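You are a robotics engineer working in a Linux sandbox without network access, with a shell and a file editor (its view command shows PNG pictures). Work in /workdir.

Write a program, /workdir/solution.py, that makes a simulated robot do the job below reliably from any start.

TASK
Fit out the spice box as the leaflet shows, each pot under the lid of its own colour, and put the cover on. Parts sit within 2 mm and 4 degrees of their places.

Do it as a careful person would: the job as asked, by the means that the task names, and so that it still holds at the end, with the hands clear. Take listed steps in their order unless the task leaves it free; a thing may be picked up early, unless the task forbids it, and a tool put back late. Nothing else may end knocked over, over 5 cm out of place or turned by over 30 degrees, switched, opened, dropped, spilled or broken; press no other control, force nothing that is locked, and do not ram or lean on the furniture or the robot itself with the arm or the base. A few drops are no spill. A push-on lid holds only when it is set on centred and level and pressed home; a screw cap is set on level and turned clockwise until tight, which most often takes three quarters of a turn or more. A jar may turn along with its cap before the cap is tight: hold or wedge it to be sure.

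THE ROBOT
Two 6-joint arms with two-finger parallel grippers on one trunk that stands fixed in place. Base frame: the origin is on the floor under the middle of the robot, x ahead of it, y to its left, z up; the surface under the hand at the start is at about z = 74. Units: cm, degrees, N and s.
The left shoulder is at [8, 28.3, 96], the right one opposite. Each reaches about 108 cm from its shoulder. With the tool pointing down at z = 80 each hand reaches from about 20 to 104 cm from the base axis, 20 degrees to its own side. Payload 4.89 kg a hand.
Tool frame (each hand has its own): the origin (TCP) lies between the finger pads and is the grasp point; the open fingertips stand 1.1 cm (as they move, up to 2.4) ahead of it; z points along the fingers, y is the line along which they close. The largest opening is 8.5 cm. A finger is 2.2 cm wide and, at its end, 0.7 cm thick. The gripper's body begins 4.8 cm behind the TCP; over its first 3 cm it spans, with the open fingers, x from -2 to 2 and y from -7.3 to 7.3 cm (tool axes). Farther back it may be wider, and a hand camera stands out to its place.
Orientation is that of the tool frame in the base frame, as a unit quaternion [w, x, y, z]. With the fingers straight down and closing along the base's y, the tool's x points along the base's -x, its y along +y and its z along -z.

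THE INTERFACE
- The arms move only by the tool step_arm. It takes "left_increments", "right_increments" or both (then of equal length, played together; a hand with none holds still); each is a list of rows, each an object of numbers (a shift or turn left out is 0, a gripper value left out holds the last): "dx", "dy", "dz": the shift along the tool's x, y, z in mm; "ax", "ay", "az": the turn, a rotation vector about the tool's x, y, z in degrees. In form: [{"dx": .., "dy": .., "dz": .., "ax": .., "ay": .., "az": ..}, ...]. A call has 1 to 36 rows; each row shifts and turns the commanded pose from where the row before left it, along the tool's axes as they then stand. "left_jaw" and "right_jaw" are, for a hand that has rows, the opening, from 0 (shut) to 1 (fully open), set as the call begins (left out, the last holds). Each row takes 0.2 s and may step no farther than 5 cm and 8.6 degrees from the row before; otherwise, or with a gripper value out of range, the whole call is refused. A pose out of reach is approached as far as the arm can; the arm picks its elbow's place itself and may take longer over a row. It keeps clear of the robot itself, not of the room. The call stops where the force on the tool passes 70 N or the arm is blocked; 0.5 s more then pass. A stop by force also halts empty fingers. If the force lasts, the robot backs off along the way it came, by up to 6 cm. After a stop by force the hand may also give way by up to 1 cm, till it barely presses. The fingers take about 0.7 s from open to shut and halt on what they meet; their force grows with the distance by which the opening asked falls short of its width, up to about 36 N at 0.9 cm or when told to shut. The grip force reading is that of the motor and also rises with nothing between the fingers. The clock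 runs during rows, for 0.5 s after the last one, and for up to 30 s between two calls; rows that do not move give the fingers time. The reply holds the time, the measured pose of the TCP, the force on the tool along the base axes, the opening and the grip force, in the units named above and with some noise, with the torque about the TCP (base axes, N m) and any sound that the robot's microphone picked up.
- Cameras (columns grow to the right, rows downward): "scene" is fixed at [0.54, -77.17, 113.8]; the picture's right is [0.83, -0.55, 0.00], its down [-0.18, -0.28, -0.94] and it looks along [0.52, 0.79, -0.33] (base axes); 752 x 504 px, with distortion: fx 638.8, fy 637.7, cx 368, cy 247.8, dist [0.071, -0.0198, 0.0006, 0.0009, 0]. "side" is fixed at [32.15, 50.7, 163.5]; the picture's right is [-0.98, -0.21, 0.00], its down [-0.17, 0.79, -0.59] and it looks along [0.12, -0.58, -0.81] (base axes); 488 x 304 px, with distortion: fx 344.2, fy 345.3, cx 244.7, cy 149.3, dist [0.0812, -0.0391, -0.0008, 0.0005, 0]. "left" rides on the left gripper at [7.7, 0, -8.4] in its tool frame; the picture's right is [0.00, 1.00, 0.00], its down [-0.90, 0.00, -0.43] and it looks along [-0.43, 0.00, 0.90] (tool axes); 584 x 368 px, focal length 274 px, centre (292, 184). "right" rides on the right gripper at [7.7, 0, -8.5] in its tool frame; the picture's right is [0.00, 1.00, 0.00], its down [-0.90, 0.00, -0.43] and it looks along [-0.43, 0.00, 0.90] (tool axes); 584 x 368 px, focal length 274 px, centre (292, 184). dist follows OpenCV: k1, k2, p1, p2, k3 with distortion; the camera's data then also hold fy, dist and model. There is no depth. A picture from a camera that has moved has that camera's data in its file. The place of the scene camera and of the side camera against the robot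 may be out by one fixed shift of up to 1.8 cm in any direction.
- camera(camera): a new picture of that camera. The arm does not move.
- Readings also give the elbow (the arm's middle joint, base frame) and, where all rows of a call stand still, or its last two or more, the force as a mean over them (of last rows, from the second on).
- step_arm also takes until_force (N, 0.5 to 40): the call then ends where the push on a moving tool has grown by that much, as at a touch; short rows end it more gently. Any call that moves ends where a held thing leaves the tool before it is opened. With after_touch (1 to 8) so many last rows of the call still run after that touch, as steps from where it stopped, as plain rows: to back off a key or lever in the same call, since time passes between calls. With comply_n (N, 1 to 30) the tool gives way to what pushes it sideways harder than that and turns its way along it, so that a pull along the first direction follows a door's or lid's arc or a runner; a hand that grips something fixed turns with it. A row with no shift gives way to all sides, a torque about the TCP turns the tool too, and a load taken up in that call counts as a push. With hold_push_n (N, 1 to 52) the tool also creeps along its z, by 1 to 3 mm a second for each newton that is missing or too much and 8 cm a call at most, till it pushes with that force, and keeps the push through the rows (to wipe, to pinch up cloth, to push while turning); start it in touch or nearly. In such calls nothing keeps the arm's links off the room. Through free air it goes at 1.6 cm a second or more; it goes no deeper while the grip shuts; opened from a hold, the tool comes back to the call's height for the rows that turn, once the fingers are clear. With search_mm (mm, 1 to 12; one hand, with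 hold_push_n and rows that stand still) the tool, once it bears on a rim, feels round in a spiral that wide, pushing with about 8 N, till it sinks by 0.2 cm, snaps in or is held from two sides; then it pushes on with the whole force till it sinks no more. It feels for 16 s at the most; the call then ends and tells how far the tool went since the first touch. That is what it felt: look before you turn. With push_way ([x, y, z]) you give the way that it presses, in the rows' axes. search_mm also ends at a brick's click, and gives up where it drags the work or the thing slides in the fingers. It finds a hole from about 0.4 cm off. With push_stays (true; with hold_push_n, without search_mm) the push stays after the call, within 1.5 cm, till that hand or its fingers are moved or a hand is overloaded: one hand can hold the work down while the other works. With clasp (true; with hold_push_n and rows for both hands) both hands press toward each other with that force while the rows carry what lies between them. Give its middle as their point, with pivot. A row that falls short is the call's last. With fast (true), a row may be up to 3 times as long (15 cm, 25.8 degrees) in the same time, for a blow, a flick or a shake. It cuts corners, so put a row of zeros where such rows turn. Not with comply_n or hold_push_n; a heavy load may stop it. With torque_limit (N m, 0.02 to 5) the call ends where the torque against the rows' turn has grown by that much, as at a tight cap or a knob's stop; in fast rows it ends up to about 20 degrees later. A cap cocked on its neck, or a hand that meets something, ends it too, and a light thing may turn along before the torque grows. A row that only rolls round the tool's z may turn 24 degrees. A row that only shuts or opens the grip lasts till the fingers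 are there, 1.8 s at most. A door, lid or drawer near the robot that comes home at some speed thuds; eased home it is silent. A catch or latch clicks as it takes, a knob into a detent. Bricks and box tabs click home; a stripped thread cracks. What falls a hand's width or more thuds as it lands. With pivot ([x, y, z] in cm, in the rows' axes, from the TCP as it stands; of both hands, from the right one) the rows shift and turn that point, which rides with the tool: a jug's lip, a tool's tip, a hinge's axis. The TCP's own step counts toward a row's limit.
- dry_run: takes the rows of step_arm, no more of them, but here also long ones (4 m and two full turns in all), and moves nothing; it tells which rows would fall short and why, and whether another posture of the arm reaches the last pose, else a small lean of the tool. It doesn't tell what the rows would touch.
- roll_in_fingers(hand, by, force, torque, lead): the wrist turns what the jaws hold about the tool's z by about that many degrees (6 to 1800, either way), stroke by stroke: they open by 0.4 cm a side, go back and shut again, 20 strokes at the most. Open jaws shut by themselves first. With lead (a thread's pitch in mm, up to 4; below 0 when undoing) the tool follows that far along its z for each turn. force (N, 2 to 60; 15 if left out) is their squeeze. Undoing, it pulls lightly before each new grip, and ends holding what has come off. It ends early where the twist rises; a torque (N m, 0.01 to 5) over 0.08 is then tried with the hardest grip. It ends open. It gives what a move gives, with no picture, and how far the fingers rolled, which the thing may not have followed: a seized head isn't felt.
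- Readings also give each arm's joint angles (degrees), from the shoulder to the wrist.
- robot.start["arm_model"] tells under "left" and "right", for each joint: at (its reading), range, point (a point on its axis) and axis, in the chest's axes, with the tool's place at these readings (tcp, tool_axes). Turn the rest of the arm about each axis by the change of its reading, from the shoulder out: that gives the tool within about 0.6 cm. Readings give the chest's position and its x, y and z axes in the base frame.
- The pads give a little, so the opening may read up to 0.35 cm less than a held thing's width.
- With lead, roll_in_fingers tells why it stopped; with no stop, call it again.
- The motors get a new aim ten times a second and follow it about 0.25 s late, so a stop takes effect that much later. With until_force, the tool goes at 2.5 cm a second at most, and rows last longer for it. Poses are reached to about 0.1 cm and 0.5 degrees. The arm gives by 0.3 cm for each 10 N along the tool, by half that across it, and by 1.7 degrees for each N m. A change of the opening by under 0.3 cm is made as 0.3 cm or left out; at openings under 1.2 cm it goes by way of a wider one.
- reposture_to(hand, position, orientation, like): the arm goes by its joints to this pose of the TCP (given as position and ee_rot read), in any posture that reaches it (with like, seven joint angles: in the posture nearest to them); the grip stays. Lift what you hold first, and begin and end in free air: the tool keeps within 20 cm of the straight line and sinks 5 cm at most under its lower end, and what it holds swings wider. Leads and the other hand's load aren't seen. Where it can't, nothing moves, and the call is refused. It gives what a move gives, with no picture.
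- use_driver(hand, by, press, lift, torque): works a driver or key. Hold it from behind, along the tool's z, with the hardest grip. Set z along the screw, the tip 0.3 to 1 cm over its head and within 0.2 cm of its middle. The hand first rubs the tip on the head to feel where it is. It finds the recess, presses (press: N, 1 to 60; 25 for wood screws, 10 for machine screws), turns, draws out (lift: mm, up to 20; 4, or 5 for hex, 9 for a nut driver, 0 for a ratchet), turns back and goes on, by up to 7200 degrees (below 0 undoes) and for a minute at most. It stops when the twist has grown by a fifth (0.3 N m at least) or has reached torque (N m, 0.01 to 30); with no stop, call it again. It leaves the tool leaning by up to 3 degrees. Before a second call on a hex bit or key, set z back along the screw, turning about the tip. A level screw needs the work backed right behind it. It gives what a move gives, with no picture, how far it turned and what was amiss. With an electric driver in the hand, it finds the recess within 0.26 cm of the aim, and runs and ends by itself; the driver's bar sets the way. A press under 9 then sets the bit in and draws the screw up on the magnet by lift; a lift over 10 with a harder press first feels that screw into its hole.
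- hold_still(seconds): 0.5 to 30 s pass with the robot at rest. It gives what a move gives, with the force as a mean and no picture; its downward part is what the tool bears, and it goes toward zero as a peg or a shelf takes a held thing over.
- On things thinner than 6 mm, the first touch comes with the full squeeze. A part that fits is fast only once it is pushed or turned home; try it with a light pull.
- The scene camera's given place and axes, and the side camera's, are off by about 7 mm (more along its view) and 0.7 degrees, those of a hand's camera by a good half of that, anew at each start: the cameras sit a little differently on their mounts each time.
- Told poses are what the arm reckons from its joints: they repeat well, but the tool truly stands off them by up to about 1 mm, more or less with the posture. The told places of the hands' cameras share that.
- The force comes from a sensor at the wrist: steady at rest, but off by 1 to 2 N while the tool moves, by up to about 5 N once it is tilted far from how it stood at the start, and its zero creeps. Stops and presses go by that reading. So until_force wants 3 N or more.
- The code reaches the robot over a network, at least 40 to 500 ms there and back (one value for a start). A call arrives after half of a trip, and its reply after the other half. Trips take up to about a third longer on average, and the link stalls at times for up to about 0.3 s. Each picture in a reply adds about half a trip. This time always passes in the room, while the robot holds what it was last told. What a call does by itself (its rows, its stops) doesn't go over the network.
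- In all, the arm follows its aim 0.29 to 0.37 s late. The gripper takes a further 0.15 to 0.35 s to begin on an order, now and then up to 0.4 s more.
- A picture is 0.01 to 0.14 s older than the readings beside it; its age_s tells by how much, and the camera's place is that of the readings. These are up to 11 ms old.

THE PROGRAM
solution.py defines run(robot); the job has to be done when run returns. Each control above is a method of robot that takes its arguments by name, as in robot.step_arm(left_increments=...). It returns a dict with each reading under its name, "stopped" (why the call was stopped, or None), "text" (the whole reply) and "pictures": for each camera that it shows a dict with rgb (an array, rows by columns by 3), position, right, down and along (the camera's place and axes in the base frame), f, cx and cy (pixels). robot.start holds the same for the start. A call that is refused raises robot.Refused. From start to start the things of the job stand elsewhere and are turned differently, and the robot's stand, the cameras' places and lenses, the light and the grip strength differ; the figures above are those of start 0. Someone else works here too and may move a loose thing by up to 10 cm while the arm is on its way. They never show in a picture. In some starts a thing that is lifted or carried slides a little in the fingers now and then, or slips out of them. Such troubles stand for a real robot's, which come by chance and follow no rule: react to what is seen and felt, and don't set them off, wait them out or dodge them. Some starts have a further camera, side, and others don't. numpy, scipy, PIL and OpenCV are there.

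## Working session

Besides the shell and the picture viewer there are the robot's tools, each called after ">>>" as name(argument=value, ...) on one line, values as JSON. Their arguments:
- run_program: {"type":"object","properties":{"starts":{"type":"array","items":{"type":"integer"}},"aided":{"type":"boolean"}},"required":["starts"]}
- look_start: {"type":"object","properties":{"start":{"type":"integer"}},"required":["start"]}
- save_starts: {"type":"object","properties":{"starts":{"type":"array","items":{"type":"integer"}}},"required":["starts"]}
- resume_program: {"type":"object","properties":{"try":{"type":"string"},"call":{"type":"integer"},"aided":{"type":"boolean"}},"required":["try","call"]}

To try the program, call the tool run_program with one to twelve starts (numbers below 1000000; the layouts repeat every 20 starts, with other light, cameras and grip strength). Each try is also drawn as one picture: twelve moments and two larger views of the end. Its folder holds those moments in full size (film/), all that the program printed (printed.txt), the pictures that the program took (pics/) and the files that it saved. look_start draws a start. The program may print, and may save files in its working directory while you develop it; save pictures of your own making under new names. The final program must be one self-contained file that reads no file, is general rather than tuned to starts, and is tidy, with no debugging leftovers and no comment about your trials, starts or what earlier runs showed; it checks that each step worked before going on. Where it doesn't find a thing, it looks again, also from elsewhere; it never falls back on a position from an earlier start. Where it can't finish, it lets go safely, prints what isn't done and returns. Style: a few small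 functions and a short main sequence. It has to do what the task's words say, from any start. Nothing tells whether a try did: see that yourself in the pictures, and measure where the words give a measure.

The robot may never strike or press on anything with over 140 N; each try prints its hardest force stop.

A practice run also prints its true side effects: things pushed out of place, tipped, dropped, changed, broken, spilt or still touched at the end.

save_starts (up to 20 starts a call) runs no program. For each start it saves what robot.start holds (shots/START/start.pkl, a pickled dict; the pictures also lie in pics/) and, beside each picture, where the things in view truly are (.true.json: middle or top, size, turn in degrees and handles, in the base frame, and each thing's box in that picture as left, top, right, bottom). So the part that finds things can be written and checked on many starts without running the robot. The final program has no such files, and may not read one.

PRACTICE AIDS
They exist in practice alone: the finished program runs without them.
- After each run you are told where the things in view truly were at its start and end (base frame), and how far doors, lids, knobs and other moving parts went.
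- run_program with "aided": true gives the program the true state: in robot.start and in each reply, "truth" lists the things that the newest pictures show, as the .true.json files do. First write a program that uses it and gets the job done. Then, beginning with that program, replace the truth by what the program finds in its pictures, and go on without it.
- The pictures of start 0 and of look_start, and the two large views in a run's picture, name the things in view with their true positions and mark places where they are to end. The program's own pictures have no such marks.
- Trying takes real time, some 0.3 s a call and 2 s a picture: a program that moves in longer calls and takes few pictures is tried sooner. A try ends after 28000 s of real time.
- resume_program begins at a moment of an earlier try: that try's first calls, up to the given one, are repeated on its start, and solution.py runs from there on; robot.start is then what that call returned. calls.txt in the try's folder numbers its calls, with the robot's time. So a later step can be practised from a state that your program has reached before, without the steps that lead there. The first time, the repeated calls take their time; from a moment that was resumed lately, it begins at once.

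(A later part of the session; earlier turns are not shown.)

>>> run_program(starts=[51,42,44,45,46,47,48,49,53,56])

```text
start 51: the program ran to its end; ended at 607 s after 340 calls; force stops 0; side effects: none; picture: runs/020_start51/film.png
truly, at the start (base frame, cm): well plate middle [59.8, 37.4, 76.5], turned 116.0 degrees; red spice pot middle [61.7, 13.7, 77.0], turned -94.0 degrees; red pot lid middle [31.6, 20.6, 76.0], turned -77.0 degrees; green spice pot middle [58.6, 21.5, 77.0], turned 59.0 degrees; green pot lid middle [43.1, -0.7, 76.0], turned 97.0 degrees; blue spice pot middle [44.1, 26.8, 77.0], turned -38.0 degrees; blue pot lid middle [29.9, -26.0, 75.8], turned -135.0 degrees; white spice pot middle [36.1, 0.1, 77.0], turned -22.0 degrees; white pot lid middle [36.6, 46.5, 76.0], turned -67.0 degrees; spice box cover middle [49.2, -15.5, 78.4], turned 16.0 degrees; spice box leaflet middle [79.4, 11.7, 87.3], turned -90.0 degrees; spice box base middle [48.5, 10.0, 76.4], turned -90.0 degrees; blue felt board middle [46.5, 10.0, 74.4], turned -90.0 degrees; brass paperweight middle [47.0, 72.5, 74.8], turned 100.0 degrees; red pill case middle [38.0, 72.5, 74.9], turned 90.0 degrees
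truly, at the end (base frame, cm): well plate middle [48.5, 10.0, 78.2], turned 90.0 degrees; red spice pot middle [51.6, 13.1, 77.4], turned -48.0 degrees; red pot lid middle [51.6, 13.1, 80.0], turned -77.0 degrees; green spice pot middle [51.6, 6.9, 77.4], turned 15.0 degrees; green pot lid middle [51.6, 6.9, 80.0], turned 100.0 degrees; blue spice pot middle [45.4, 6.9, 77.4], turned 7.0 degrees; blue pot lid middle [45.3, 6.9, 80.0], turned -149.0 degrees; white spice pot middle [45.4, 13.1, 77.4], turned -66.0 degrees; white pot lid middle [45.4, 13.1, 80.0], turned -68.0 degrees; spice box cover middle [48.5, 10.0, 80.7], turned 0.0 degrees; brass paperweight middle [47.0, 72.5, 74.8], turned 100.0 degrees; red pill case middle [38.0, 72.5, 74.9], turned 90.0 degrees; green trinket case middle [57.0, 76.0, 74.8], turned -96.0 degrees; brown mailer right inner wall middle [43.0, 80.3, 74.1], turned to 0.0 degrees (shut 90.0, open 0.0)
truly, parts that move: brown mailer right inner wall turns from 90 (shut) to 0 (open) degrees: 0 at the start, 0 to 0 on the way, 0 at the end; brown mailer right wall top turns from 90 (shut) to 0 (open) degrees: 0 at the start, 0 to 0 on the way, 0 at the end
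The spice box is fitted out and covered.

start 42: the program ran to its end; ended at 856 s after 369 calls; force stops 0; side effects: none; picture: runs/020_start42/film.png
truly, at the start (base frame, cm): well plate middle [63.4, 35.7, 76.5], turned -40.0 degrees; red spice pot middle [38.6, -4.4, 77.0], turned -109.0 degrees; red pot lid middle [58.9, 22.2, 76.0], turned 148.0 degrees; green spice pot middle [68.4, 1.6, 76.8], turned 2.0 degrees; green pot lid middle [50.8, -21.2, 76.0], turned -57.0 degrees; blue spice pot middle [42.3, 14.7, 77.0], turned 46.0 degrees; blue pot lid middle [43.1, -33.1, 75.7], turned 2.0 degrees; white spice pot middle [59.6, -11.3, 77.0], turned -86.0 degrees; white pot lid middle [50.2, 34.5, 76.0], turned 70.0 degrees; spice box cover middle [65.3, -28.5, 78.2], turned -90.0 degrees; spice box base middle [53.5, 5.0, 76.4], turned -90.0 degrees; blue felt board middle [51.5, 5.0, 74.4], turned -90.0 degrees; spice box leaflet middle [85.8, 7.5, 87.3], turned -86.0 degrees
truly, at the end (base frame, cm): well plate middle [53.5, 4.9, 78.2], turned 0.0 degrees; red spice pot middle [56.5, 8.1, 77.4], turned -64.0 degrees; red pot lid middle [56.5, 8.1, 80.0], turned 148.0 degrees; green spice pot middle [56.6, 1.9, 77.4], turned -43.0 degrees; green pot lid middle [56.6, 2.0, 80.0], turned -57.0 degrees; blue spice pot middle [50.4, 1.9, 77.4], turned 110.0 degrees; blue pot lid middle [50.4, 1.9, 80.0], turned 3.0 degrees; white spice pot middle [50.4, 8.1, 77.4], turned -131.0 degrees; white pot lid middle [50.4, 8.1, 80.0], turned 71.0 degrees; spice box cover middle [53.6, 5.0, 80.7], turned -90.0 degrees; red pill case middle [43.0, 67.5, 74.9], turned 90.0 degrees; brass paperweight middle [52.0, 67.5, 74.8],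 turned 100.0 degrees; brown mailer right inner wall middle [48.0, 75.3, 74.1], turned to 0.0 degrees (shut 90.0, open 0.0); green trinket case middle [62.0, 71.0, 74.8], turned -96.0 degrees; brown mailer right wall top middle [48.0, 78.5, 74.1], turned to 0.0 degrees (shut 90.0, open 0.0); brown mailer right outer wall middle [48.0, 81.7, 74.1], turned to -0.0 degrees (shut 90.0, open 0.0)
truly, parts that move: brown mailer right inner wall turns from 90 (shut) to 0 (open) degrees: 0 at the start, 0 to 0 on the way, 0 at the end; brown mailer right wall top turns from 90 (shut) to 0 (open) degrees: 0 at the start, 0 to 0 on the way, 0 at the end; brown mailer right outer wall turns from 90 (shut) to 0 (open) degrees: -0 at the start, -0 to -0 on the way, -0 at the end
the left hand was held up: stopped in row 7 (left hand): the held thing left the tool; the commanded pose is now the measured one; looking again
the left hand was held up: stopped in row 7 (left hand): the held thing left the tool; the commanded pose is now the measured one; looking again
The spice box is fitted out and covered.

start 44: the program ran to its end; ended at 719 s after 295 calls; force stops 0; side effects: none; picture: runs/020_start44/film.png
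truly, at the start (base frame, cm): well plate middle [53.8, 36.4, 76.5], turned 88.0 degrees; red spice pot middle [61.4, -7.2, 77.0], turned 113.0 degrees; red pot lid middle [40.5, 7.7, 76.0], turned -135.0 degrees; green spice pot middle [61.6, 16.6, 77.0], turned -45.0 degrees; green pot lid middle [36.0, -25.7, 76.0], turned -164.0 degrees; blue spice pot middle [48.2, 17.4, 77.0], turned 68.0 degrees; blue pot lid middle [42.0, -1.1, 76.0], turned -93.0 degrees; white spice pot middle [54.0, -8.7, 77.0], turned -163.0 degrees; white pot lid middle [53.3, 24.9, 76.0], turned -58.0 degrees; spice box cover middle [66.2, -26.2, 78.3], turned -20.0 degrees; spice box base middle [53.5, 5.0, 76.4], turned -90.0 degrees; blue felt board middle [51.5, 5.0, 74.4], turned -90.0 degrees; spice box leaflet middle [82.0, 16.9, 87.3], turned -81.0 degrees
truly, at the end (base frame, cm): well plate middle [53.5, 5.0, 78.2], turned 90.0 degrees; red spice pot middle [56.6, 8.1, 77.4], turned 159.0 degrees; red pot lid middle [56.6, 8.1, 80.0], turned -135.0 degrees; green spice pot middle [56.6, 1.9, 77.4], turned -90.0 degrees; green pot lid middle [56.6, 2.0, 80.0], turned -165.0 degrees; blue spice pot middle [50.4, 1.9, 77.4], turned 112.0 degrees; blue pot lid middle [50.4, 1.9, 80.0], turned -93.0 degrees; white spice pot middle [50.4, 8.2, 77.4], turned 151.0 degrees; white pot lid middle [50.4, 8.2, 80.0], turned -56.0 degrees; spice box cover middle [53.5, 5.0, 80.7], turned 0.0 degrees; red pill case middle [43.0, 67.5, 74.9], turned 90.0 degrees; brass paperweight middle [52.0, 67.5, 74.8], turned 100.0 degrees; brown mailer right inner wall middle [48.0, 75.3, 74.1], turned to 0.0 degrees (shut 90.0, open 0.0); green trinket case middle [62.0, 71.0, 74.8], turned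 -96.0 degrees; brown mailer right wall top middle [48.0, 78.5, 74.1], turned to 0.0 degrees (shut 90.0, open 0.0); brown mailer right outer wall middle [48.0, 81.7, 74.1], turned to -0.0 degrees (shut 90.0, open 0.0)
truly, parts that move: brown mailer right inner wall turns from 90 (shut) to 0 (open) degrees: 0 at the start, 0 to 0 on the way, 0 at the end; brown mailer right wall top turns from 90 (shut) to 0 (open) degrees: 0 at the start, 0 to 0 on the way, 0 at the end; brown mailer right outer wall turns from 90 (shut) to 0 (open) degrees: -0 at the start, -0 to -0 on the way, -0 at the end
The spice box is fitted out and covered.

start 45: the program ran to its end; ended at 628 s after 309 calls; force stops 0; side effects: none; picture: runs/020_start45/film.png
truly, at the start (base frame, cm): well plate middle [55.9, 17.0, 76.5], turned -105.0 degrees; red spice pot middle [42.4, 10.3, 77.0], turned -34.0 degrees; red pot lid middle [31.5, -3.6, 76.0], turned -30.0 degrees; green spice pot middle [43.8, 28.8, 76.6], turned -3.0 degrees; green pot lid middle [36.7, -20.3, 76.0], turned -62.0 degrees; blue spice pot middle [59.8, -2.5, 77.0], turned 27.0 degrees; blue pot lid middle [43.8, -34.7, 76.0], turned -119.0 degrees; white spice pot middle [50.7, 5.1, 77.0], turned -116.0 degrees; white pot lid middle [35.1, 25.1, 76.0], turned -142.0 degrees; spice box cover middle [58.8, -30.5, 78.4], turned -112.0 degrees; spice box base middle [48.5, -10.0, 76.4], turned -90.0 degrees; blue felt board middle [46.5, -10.0, 74.4], turned -90.0 degrees; spice box leaflet middle [81.9, -7.1, 87.3], turned -86.0 degrees
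truly, at the end (base frame, cm): well plate middle [48.5, -10.0, 78.2], turned -90.0 degrees; red spice pot middle [51.7, -6.9, 77.4], turned 9.0 degrees; red pot lid middle [51.8, -6.9, 80.0], turned -31.0 degrees; green spice pot middle [51.5, -13.1, 77.4], turned -50.0 degrees; green pot lid middle [51.5, -13.2, 80.0], turned -62.0 degrees; blue spice pot middle [45.3, -13.0, 77.4], turned 72.0 degrees; blue pot lid middle [45.3, -13.0, 80.0], turned -119.0 degrees; white spice pot middle [45.4, -6.9, 77.4], turned -161.0 degrees; white pot lid middle [45.4, -6.9, 80.0], turned -143.0 degrees; spice box cover middle [48.5, -10.0, 80.7], turned -90.0 degrees; brass paperweight middle [47.0, 52.5, 74.8], turned 100.0 degrees; red pill case middle [38.0, 52.5, 74.9], turned 90.0 degrees; brown mailer right inner wall middle [43.0, 60.3, 74.1], turned to 0.0 degrees (shut 90.0, open 0.0); green trinket case middle [57.0, 56.0, 74.8], turned -96.0 degrees; brown mailer right wall top middle [43.0, 63.5, 74.1], turned to 0.0 degrees (shut 90.0, open 0.0); brown mailer right outer wall middle [43.0, 66.7, 74.1], turned to -0.0 degrees (shut 90.0, open 0.0)
truly, parts that move: brown mailer right inner wall turns from 90 (shut) to 0 (open) degrees: 0 at the start, 0 to 0 on the way, 0 at the end; brown mailer right wall top turns from 90 (shut) to 0 (open) degrees: 0 at the start, 0 to 0 on the way, 0 at the end; brown mailer right outer wall turns from 90 (shut) to 0 (open) degrees: -0 at the start, -0 to -0 on the way, -0 at the end
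The spice box is fitted out and covered.

start 46: the program ran to its end; ended at 819 s after 382 calls; force stops 0; side effects: none; picture: runs/020_start46/film.png
truly, at the start (base frame, cm): well plate middle [77.1, 24.9, 76.5], turned -170.0 degrees; red spice pot middle [64.7, -36.6, 77.0], turned 37.0 degrees; red pot lid middle [57.5, 0.7, 76.0], turned -124.0 degrees; green spice pot middle [65.2, 23.4, 77.0], turned -92.0 degrees; green pot lid middle [79.8, -16.1, 76.0], turned -111.0 degrees; blue spice pot middle [56.6, -10.1, 77.0], turned -156.0 degrees; blue pot lid middle [57.5, -33.7, 76.0], turned 163.0 degrees; white spice pot middle [81.9, 9.0, 77.0], turned -148.0 degrees; white pot lid middle [59.9, 34.3, 75.1], turned 150.0 degrees; spice box cover middle [83.4, -36.2, 78.4], turned 86.0 degrees; spice box base middle [73.5, -5.0, 76.4], turned -90.0 degrees; blue felt board middle [71.5, -5.0, 74.4], turned -90.0 degrees
truly, at the end (base frame, cm): well plate middle [73.5, -5.0, 78.2], turned -180.0 degrees; red spice pot middle [76.6, -1.9, 77.4], turned 112.0 degrees; red pot lid middle [76.6, -1.9, 80.0], turned -124.0 degrees; green spice pot middle [76.6, -8.1, 77.4], turned -136.0 degrees; green pot lid middle [76.6, -8.1, 80.0], turned -111.0 degrees; blue spice pot middle [70.4, -8.1, 77.4], turned -111.0 degrees; blue pot lid middle [70.4, -8.1, 80.0], turned 164.0 degrees; white spice pot middle [70.4, -2.0, 77.4], turned 169.0 degrees; white pot lid middle [70.5, -2.0, 80.0], turned 150.0 degrees; spice box cover middle [73.5, -5.0, 80.7], turned 90.0 degrees; red pill case middle [63.0, 57.5, 74.9], turned 90.0 degrees; brown mailer right front ear middle [59.6, 72.5, 74.1], turned to -0.0 degrees (shut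 90.0, open 0.0); brown mailer right inner wall middle [68.0, 65.3, 74.1], turned to 0.0 degrees (shut 90.0, open 0.0); brass paperweight middle [72.0, 57.5, 74.8], turned 100.0 degrees; brown mailer right wall top middle [68.0, 68.5, 74.1], turned to 0.0 degrees (shut 90.0, open 0.0); brown mailer right outer wall middle [68.0, 71.7, 74.1], turned to -0.0 degrees (shut 90.0, open 0.0)
truly, parts that move: brown mailer right front ear turns from 90 (shut) to 0 (open) degrees: -0 at the start, -0 to -0 on the way, -0 at the end; brown mailer right inner wall turns from 90 (shut) to 0 (open) degrees: 0 at the start, 0 to 0 on the way, 0 at the end; brown mailer right wall top turns from 90 (shut) to 0 (open) degrees: 0 at the start, 0 to 0 on the way, 0 at the end; brown mailer right outer wall turns from 90 (shut) to 0 (open) degrees: -0 at the start, -0 to -0 on the way, -0 at the end
the right hand was held up: stopped in row 6 (right hand): the held thing left the tool; the commanded pose is now the measured one; looking again
the pot is not where it was; looking again
The spice box is fitted out and covered.

start 47: the program ran to its end; ended at 1298 s after 574 calls; force stops 0; side effects: none; picture: runs/020_start47/film.png
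truly, at the start (base frame, cm): well plate middle [76.8, 34.9, 76.5], turned -9.0 degrees; red spice pot middle [61.3, -27.9, 77.0], turned -51.0 degrees; red pot lid middle [92.0, 16.9, 76.0], turned -24.0 degrees; green spice pot middle [92.0, 26.8, 77.0], turned 120.0 degrees; green pot lid middle [62.8, -35.2, 76.0], turned -74.0 degrees; blue spice pot middle [61.1, -5.0, 77.0], turned 56.0 degrees; blue pot lid middle [59.9, -19.9, 75.8], turned 62.0 degrees; white spice pot middle [79.9, -15.0, 77.0], turned 164.0 degrees; white pot lid middle [83.0, 11.7, 76.0], turned -9.0 degrees; spice box cover middle [83.0, -32.8, 78.4], turned 30.0 degrees; spice box base middle [78.5, 0.0, 76.4], turned -90.0 degrees; blue felt board middle [76.5, 0.0, 74.4], turned -90.0 degrees
truly, at the end (base frame, cm): well plate middle [78.6, 0.0, 78.2], turned 0.0 degrees; red spice pot middle [81.7, 3.1, 77.4], turned -6.0 degrees; red pot lid middle [81.7, 3.1, 80.0], turned -24.0 degrees; green spice pot middle [81.7, -3.1, 77.4], turned 76.0 degrees; green pot lid middle [81.7, -3.1, 80.0], turned -65.0 degrees; blue spice pot middle [75.5, -3.0, 77.4], turned 160.0 degrees; blue pot lid middle [75.4, -3.0, 80.0], turned 57.0 degrees; white spice pot middle [75.6, 3.1, 77.4], turned 173.0 degrees; white pot lid middle [75.5, 3.1, 80.0], turned -9.0 degrees; spice box cover middle [78.7, 0.0, 80.7], turned -1.0 degrees; red pill case middle [68.0, 62.5, 74.9], turned 90.0 degrees; brown mailer right front ear middle [64.6, 77.5, 74.1], turned to -0.0 degrees (shut 90.0, open 0.0)
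truly, parts that move: brown mailer right front ear turns from 90 (shut) to 0 (open) degrees: -0 at the start, -0 to -0 on the way, -0 at the end; brown mailer right inner wall turns from 90 (shut) to 0 (open) degrees: 0 at the start, 0 to 0 on the way, 0 at the end
the pot does not go in; looking again
the right hand was held up: stopped in row 7 (right hand): the held thing left the tool; the commanded pose is now the measured one; looking again
the right hand was held up: stopped in row 7 (right hand): the held thing left the tool; the commanded pose is now the measured one; looking again
the fingers missed the lid; looking again
the right hand was held up: stopped in row 13 (right hand): the held thing left the tool; the commanded pose is now the measured one; looking again
The spice box is fitted out and covered.

start 48: the program ran to its end; ended at 839 s after 378 calls; force stops 0; side effects: none; picture: runs/020_start48/film.png
truly, at the start (base frame, cm): well plate middle [49.3, 36.5, 76.5], turned -17.0 degrees; red spice pot middle [29.6, -18.8, 76.8], turned 66.0 degrees; red pot lid middle [31.5, 27.5, 76.0], turned 156.0 degrees; green spice pot middle [44.9, -18.3, 77.0], turned 86.0 degrees; green pot lid middle [31.5, -33.2, 76.0], turned 0.0 degrees; blue spice pot middle [31.1, 16.0, 77.0], turned -77.0 degrees; blue pot lid middle [43.4, -36.6, 76.0], turned 77.0 degrees; white spice pot middle [61.7, 4.7, 77.0], turned -165.0 degrees; white pot lid middle [35.1, 3.4, 76.0], turned -151.0 degrees; spice box cover middle [58.9, -21.3, 78.4], turned 73.0 degrees; spice box base middle [48.5, 0.0, 76.4], turned -90.0 degrees; blue felt board middle [46.5, 0.0, 74.4], turned -90.0 degrees; spice box leaflet middle [83.6, -1.2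, 87.3], turned -91.0 degrees
truly, at the end (base frame, cm): well plate middle [48.5, 0.0, 78.2], turned 0.0 degrees; red spice pot middle [51.5, 3.0, 77.4], turned 109.0 degrees; red pot lid middle [51.5, 3.0, 80.0], turned 158.0 degrees; green spice pot middle [51.6, -3.1, 77.4], turned 42.0 degrees; green pot lid middle [51.5, -3.1, 80.0], turned 0.0 degrees; blue spice pot middle [45.4, -3.1, 77.4], turned -32.0 degrees; blue pot lid middle [45.4, -3.1, 80.0], turned 77.0 degrees; white spice pot middle [45.4, 3.1, 77.4], turned 149.0 degrees; white pot lid middle [45.4, 3.0, 80.0], turned -151.0 degrees; spice box cover middle [48.5, 0.0, 80.7], turned 90.0 degrees; brass paperweight middle [47.0, 62.5, 74.8], turned 100.0 degrees; red pill case middle [38.0, 62.5, 74.9], turned 90.0 degrees; green trinket case middle [57.0, 66.0, 74.8], turned -96.0 degrees; brown mailer right inner wall middle [43.0, 70.3, 74.1], turned to 0.0 degrees (shut 90.0, open 0.0); brown mailer right outer wall middle [43.0, 76.7, 74.1], turned to -0.0 degrees (shut 90.0, open 0.0); brown mailer right back ear middle [51.4, 77.5, 74.1], turned to 0.0 degrees (shut 90.0, open 0.0)
truly, parts that move: brown mailer right inner wall turns from 90 (shut) to 0 (open) degrees: 0 at the start, 0 to 0 on the way, 0 at the end; brown mailer right outer wall turns from 90 (shut) to 0 (open) degrees: -0 at the start, -0 to -0 on the way, -0 at the end; brown mailer right back ear turns from 90 (shut) to 0 (open) degrees: 0 at the start, 0 to 0 on the way, 0 at the end
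a pot is not to be seen; looking again
The spice box is fitted out and covered.

start 49: the program ran to its end; ended at 622 s after 304 calls; force stops 0; side effects: none; picture: runs/020_start49/film.png
truly, at the start (base frame, cm): well plate middle [65.2, 28.5, 76.5], turned -167.0 degrees; red spice pot middle [65.6, -18.4, 77.0], turned 81.0 degrees; red pot lid middle [54.1, 26.6, 76.0], turned 107.0 degrees; green spice pot middle [53.7, 6.5, 77.0], turned 110.0 degrees; green pot lid middle [36.7, -41.2, 76.0], turned 134.0 degrees; blue spice pot middle [39.6, -13.4, 77.0], turned -102.0 degrees; blue pot lid middle [42.1, -0.8, 76.0], turned -39.0 degrees; white spice pot middle [63.4, 6.4, 77.0], turned 25.0 degrees; white pot lid middle [37.1, 9.0, 76.0], turned -163.0 degrees; spice box cover middle [55.0, -36.9, 78.4], turned 19.0 degrees; spice box base middle [53.5, -5.0, 76.4], turned -90.0 degrees; blue felt board middle [51.5, -5.0, 74.4], turned -90.0 degrees; spice box leaflet middle [84.6, -16.0, 87.3], turned -105.0 degrees
truly, at the end (base frame, cm): well plate middle [53.5, -5.0, 78.2], turned 179.0 degrees; red spice pot middle [56.6, -1.9, 77.4], turned 126.0 degrees; red pot lid middle [56.6, -1.9, 80.0], turned 106.0 degrees; green spice pot middle [56.6, -8.1, 77.4], turned 124.0 degrees; green pot lid middle [56.6, -8.1, 80.0], turned 133.0 degrees; blue spice pot middle [50.3, -8.0, 77.4], turned -57.0 degrees; blue pot lid middle [50.2, -8.1, 80.0], turned -39.0 degrees; white spice pot middle [50.4, -1.9, 77.4], turned -20.0 degrees; white pot lid middle [50.4, -1.9, 80.0], turned -164.0 degrees; spice box cover middle [53.5, -5.0, 80.7], turned 0.0 degrees; red pill case middle [43.0, 57.5, 74.9], turned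 90.0 degrees; brass paperweight middle [52.0, 57.5, 74.8], turned 100.0 degrees; brown mailer right inner wall middle [48.0, 65.3, 74.1], turned to 0.0 degrees (shut 90.0, open 0.0); brown mailer right wall top middle [48.0, 68.5, 74.1], turned to 0.0 degrees (shut 90.0, open 0.0); green trinket case middle [62.0, 61.0, 74.8], turned -96.0 degrees; brown mailer right outer wall middle [48.0, 71.7, 74.1], turned to -0.0 degrees (shut 90.0, open 0.0)
truly, parts that move: brown mailer right inner wall turns from 90 (shut) to 0 (open) degrees: 0 at the start, 0 to 0 on the way, 0 at the end; brown mailer right wall top turns from 90 (shut) to 0 (open) degrees: 0 at the start, 0 to 0 on the way, 0 at the end; brown mailer right outer wall turns from 90 (shut) to 0 (open) degrees: -0 at the start, -0 to -0 on the way, -0 at the end
The spice box is fitted out and covered.

start 53: the program ran to its end; ended at 595 s after 310 calls; force stops 0; side effects: none; picture: runs/020_start53/film.png
truly, at the start (base frame, cm): well plate middle [82.5, 37.5, 76.5], turned -118.0 degrees; red spice pot middle [61.5, 16.8, 77.0], turned -65.0 degrees; red pot lid middle [60.9, 24.1, 76.0], turned 145.0 degrees; green spice pot middle [74.2, 21.7, 77.0], turned 80.0 degrees; green pot lid middle [65.8, -37.6, 75.8], turned 111.0 degrees; blue spice pot middle [59.5, 7.6, 76.7], turned 49.0 degrees; blue pot lid middle [67.0, -1.4, 76.0], turned -154.0 degrees; white spice pot middle [60.7, -29.0, 77.0], turned 132.0 degrees; white pot lid middle [67.0, 39.0, 75.2], turned -145.0 degrees; spice box cover middle [82.7, -30.8, 78.4], turned 105.0 degrees; spice box base middle [78.5, 0.0, 76.4], turned -90.0 degrees; blue felt board middle [76.5, 0.0, 74.4],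 turned -90.0 degrees; red pill case middle [68.0, 62.5, 74.9], turned 90.0 degrees
truly, at the end (base frame, cm): well plate middle [78.5, 0.1, 78.2], turned -90.0 degrees; red spice pot middle [81.6, 3.1, 77.4], turned -20.0 degrees; red pot lid middle [81.6, 3.1, 80.0], turned 145.0 degrees; green spice pot middle [81.7, -3.0, 77.4], turned 35.0 degrees; green pot lid middle [81.7, -3.1, 80.0], turned 105.0 degrees; blue spice pot middle [75.4, -3.0, 77.4], turned 91.0 degrees; blue pot lid middle [75.4, -3.0, 80.0], turned -148.0 degrees; white spice pot middle [75.4, 3.2, 77.4], turned 87.0 degrees; white pot lid middle [75.3, 3.2, 80.0], turned -146.0 degrees; spice box cover middle [78.5, 0.0, 80.7], turned 90.0 degrees; red pill case middle [68.0, 62.5, 74.9], turned 90.0 degrees; brown mailer right front ear middle [64.6, 77.5, 74.1], turned to -0.0 degrees (shut 90.0, open 0.0)
truly, parts that move: brown mailer right front ear turns from 90 (shut) to 0 (open) degrees: -0 at the start, -0 to -0 on the way, -0 at the end; brown mailer right inner wall turns from 90 (shut) to 0 (open) degrees: 0 at the start, 0 to 0 on the way, 0 at the end; brown mailer right wall top turns from 90 (shut) to 0 (open) degrees: 0 at the start, 0 to 0 on the way, 0 at the end; brown mailer right outer wall turns from 90 (shut) to 0 (open) degrees: -0 at the start, -0 to -0 on the way, -0 at the end
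The spice box is fitted out and covered.

start 56: the program ran to its end; ended at 610 s after 300 calls; force stops 0; side effects: none; picture: runs/020_start56/film.png
truly, at the start (base frame, cm): well plate middle [66.7, 26.7, 76.5], turned 35.0 degrees; red spice pot middle [50.1, -27.7, 77.0], turned -75.0 degrees; red pot lid middle [67.6, 7.2, 76.0], turned -135.0 degrees; green spice pot middle [39.5, -5.2, 76.8], turned 136.0 degrees; green pot lid middle [42.2, -14.8, 76.0], turned -161.0 degrees; blue spice pot middle [44.3, 33.0, 76.7], turned -8.0 degrees; blue pot lid middle [64.7, -20.9, 76.0], turned 133.0 degrees; white spice pot middle [58.9, 8.9, 77.0], turned 118.0 degrees; white pot lid middle [52.0, 20.5, 76.0], turned -95.0 degrees; spice box cover middle [59.4, -41.4, 78.4], turned -17.0 degrees; spice box base middle [58.5, -5.0, 76.4], turned -90.0 degrees; blue felt board middle [56.5, -5.0, 74.4], turned -90.0 degrees
truly, at the end (base frame, cm): well plate middle [58.5, -5.0, 78.2], turned 0.0 degrees; red spice pot middle [61.5, -1.9, 77.4], turned -28.0 degrees; red pot lid middle [61.5, -2.0, 80.0], turned -135.0 degrees; green spice pot middle [61.6, -8.0, 77.4], turned 96.0 degrees; green pot lid middle [61.7, -8.0, 80.0], turned -162.0 degrees; blue spice pot middle [55.4, -8.0, 77.4], turned 34.0 degrees; blue pot lid middle [55.3, -8.1, 80.0], turned 132.0 degrees; white spice pot middle [55.4, -1.9, 77.4], turned 72.0 degrees; white pot lid middle [55.5, -1.9, 80.0], turned -96.0 degrees; spice box cover middle [58.5, -5.0, 80.7], turned 0.0 degrees; red pill case middle [48.0, 57.5, 74.9], turned 90.0 degrees; brass paperweight middle [57.0, 57.5, 74.8], turned 100.0 degrees; brown mailer right inner wall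 middle [53.0, 65.3, 74.1], turned to 0.0 degrees (shut 90.0, open 0.0); brown mailer right wall top middle [53.0, 68.5, 74.1], turned to 0.0 degrees (shut 90.0, open 0.0); brown mailer right front ear middle [44.6, 72.5, 74.1], turned to -0.0 degrees (shut 90.0, open 0.0); brown mailer right outer wall middle [53.0, 71.7, 74.1], turned to -0.0 degrees (shut 90.0, open 0.0)
truly, parts that move: brown mailer right inner wall turns from 90 (shut) to 0 (open) degrees: 0 at the start, 0 to 0 on the way, 0 at the end; brown mailer right wall top turns from 90 (shut) to 0 (open) degrees: 0 at the start, 0 to 0 on the way, 0 at the end; brown mailer right front ear turns from 90 (shut) to 0 (open) degrees: -0 at the start, -0 to -0 on the way, -0 at the end; brown mailer right outer wall turns from 90 (shut) to 0 (open) degrees: -0 at the start, -0 to -0 on the way, -0 at the end
The spice box is fitted out and covered.
```

```bash
cd /workdir/runs; ls 020_start45 020_start45/film | head -30; grep -l truly 020_start45/* 2>/dev/null; cd ../dev; for r in 45 49; do echo == $r; grep "calibrated\| base \| hold \| down \| sits\|STEP" ../runs/020_start$r/notes.txt | sed 's/stopped.*//' | awk '/STEP/{s=$4" "$5; next} {$1="";$2=""; print s, $0}' | cut -c1-110 | grep "calib\|plate\|red\|blue"; done
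```

```text
020_start45:
calls.txt
film
film.png
log.pkl
notes.txt
pics
printed.txt
solution.py

020_start45/film:
00_0s.png
01_23s.png
02_49s.png
03_75s.png
04_135s.png
05_172s.png
06_205s.png
07_262s.png
08_330s.png
09_411s.png
10_513s.png
11_628s.png
== 45
   calibrated [48.50 -10.21 75.02 0.09 -0.21 -0.64] 0.89 [0.20 -0.27 0.31 -0.05 0.08 0.79]
   calibrated [48.47 -10.12 74.82 0.15 -0.13 -0.27] 0.89 [0.02 0.11 0.03 -0.19 -0.29 0.19]
plate None   hold [0.01 -0.15 -0.03 0.11 0.27 -0.07] 0.79 1.40
plate None   base [-0.04 0.03 -0.00 0.00 0.00 -0.03] 1.00
plate None   down (0, 0) [0.04 0.02 0.14 -0.13 0.00 -0.13]
plate None   sits [ 0.08 -0. ] 0.03 0.08
pot red   hold [0.14 -0.10 0.05 0.04 -5.30 2.51] 0.76 4.32
pot red   base [0.01 -0.01 -0.00 -0.00 0.00 0.01] 1.00
pot red   down (0, 0) [0.06 -0.01 1.32 0.24 -0.41 -0.17]
pot red   hold [-0.01 -0.01 -0.12 0.30 6.84 2.41] 0.96 4.32
pot red   base [0.01 -0.01 -0.00 0.00 0.00 -0.09] 1.00
pot red   down (0, 0) [0.03 0.03 0.07 -0.44 0.31 0.05]
pot red   sits [0.03 0.14] -0.06 0.09
pot blue   hold [0.12 -0.06 -0.02 0.20 -5.42 -3.74] 0.69 4.40
pot blue   base [-0.05 -0.00 -0.00 0.00 0.00 0.08] 1.00
pot blue   down (0, 0) [0.09 -0.03 1.27 0.12 0.20 -0.20]
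pot blue   hold [0.00 -0.02 -0.01 0.73 5.24 -1.54] 0.83 4.40
pot blue   base [-0.02 -0.00 -0.00 0.00 0.00 -0.07] 1.00
pot blue   down (0, 0) [-0.02 0.02 0.10 -0.07 -0.08 0.14]
pot blue   sits [0.01 0.05] 0.01 0.05
lid red   hold [0.02 -0.10 -0.20 0.43 2.48 5.18] 0.68 1.36
lid red   base [-0.01 -0.01 -0.00 -0.00 -0.00 -0.06] 1.00
lid red   down (0, 0) [0.11 -0.01 0.06 -0.06 -0.17 0.06]
lid red   sits [0.16 0. ] -0.08 -0.06
lid blue   hold [-0.00 -0.08 -0.03 0.02 -0.29 0.10] 0.77 1.40
lid blue   base [-0.00 0.01 -0.00 -0.00 0.00 -0.02] 1.00
lid blue   down (0, 0) [-0.03 0.03 -0.01 0.14 0.22 0.13]
lid blue   sits [-0.03 -0. ] -0.06 -0.02
== 49
   calibrated [53.37 -4.95 74.93 0.14 -0.07 -0.36] 0.89 [0.06 0.02 0.54 0.30 -0.06 0.33]
   calibrated [53.39 -4.92 74.80 -0.03 -0.18 0.02] 0.88 [0.40 -0.33 0.23 0.06 -0.42 -0.11]
plate None   hold [-0.00 -0.01 -0.05 0.06 0.14 0.11] 0.77 1.40
plate None   base [0.02 -0.00 0.00 -0.00 0.00 -0.04] 1.00
plate None   down (0, 0) [0.03 -0.04 0.10 -0.11 0.24 -0.33]
plate None   sits [ 0.01 -0.02] 0.04 0.09
pot red   hold [0.01 -0.03 -0.09 -0.05 -3.79 -0.42] 0.76 4.40
pot red   base [-0.01 0.02 -0.00 0.00 0.00 -0.02] 1.00
pot red   down (0, 0) [0.04 -0.05 0.20 -0.16 -0.21 -0.05]
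pot red   sits [0.06 0.03] -0.04 0.00
pot blue   hold [0.00 0.19 -0.05 -0.04 -3.89 -0.35] 0.78 4.40
pot blue   base [-0.01 0.00 -0.00 0.00 0.00 0.06] 1.00
pot blue   down (0, 0) [0.07 0.04 0.20 -0.10 -0.04 -0.11]
pot blue   sits [0.02 0.08] -0.04 -0.00
lid red   hold [0.04 0.03 0.04 -1.18 -1.50 -6.99] 0.78 1.40
lid red   base [0.01 -0.00 -0.00 0.00 0.00 0.02] 1.00
lid red   down (0, 0) [0.00 0.00 -0.12 0.24 0.21 0.12]
lid red   sits [-0. 0.01] -0.11 -0.04
lid blue   hold [-0.01 0.09 0.15 0.73 -3.08 -7.52] 0.63 1.40
lid blue   base [-0.02 -0.00 -0.00 0.00 0.00 -0.05] 1.00
lid blue   down (0, 0) [-0.08 -0.01 -0.23 -0.17 -0.04 0.02]
lid blue   sits [-0.11 0.04] -0.06 -0.06
```

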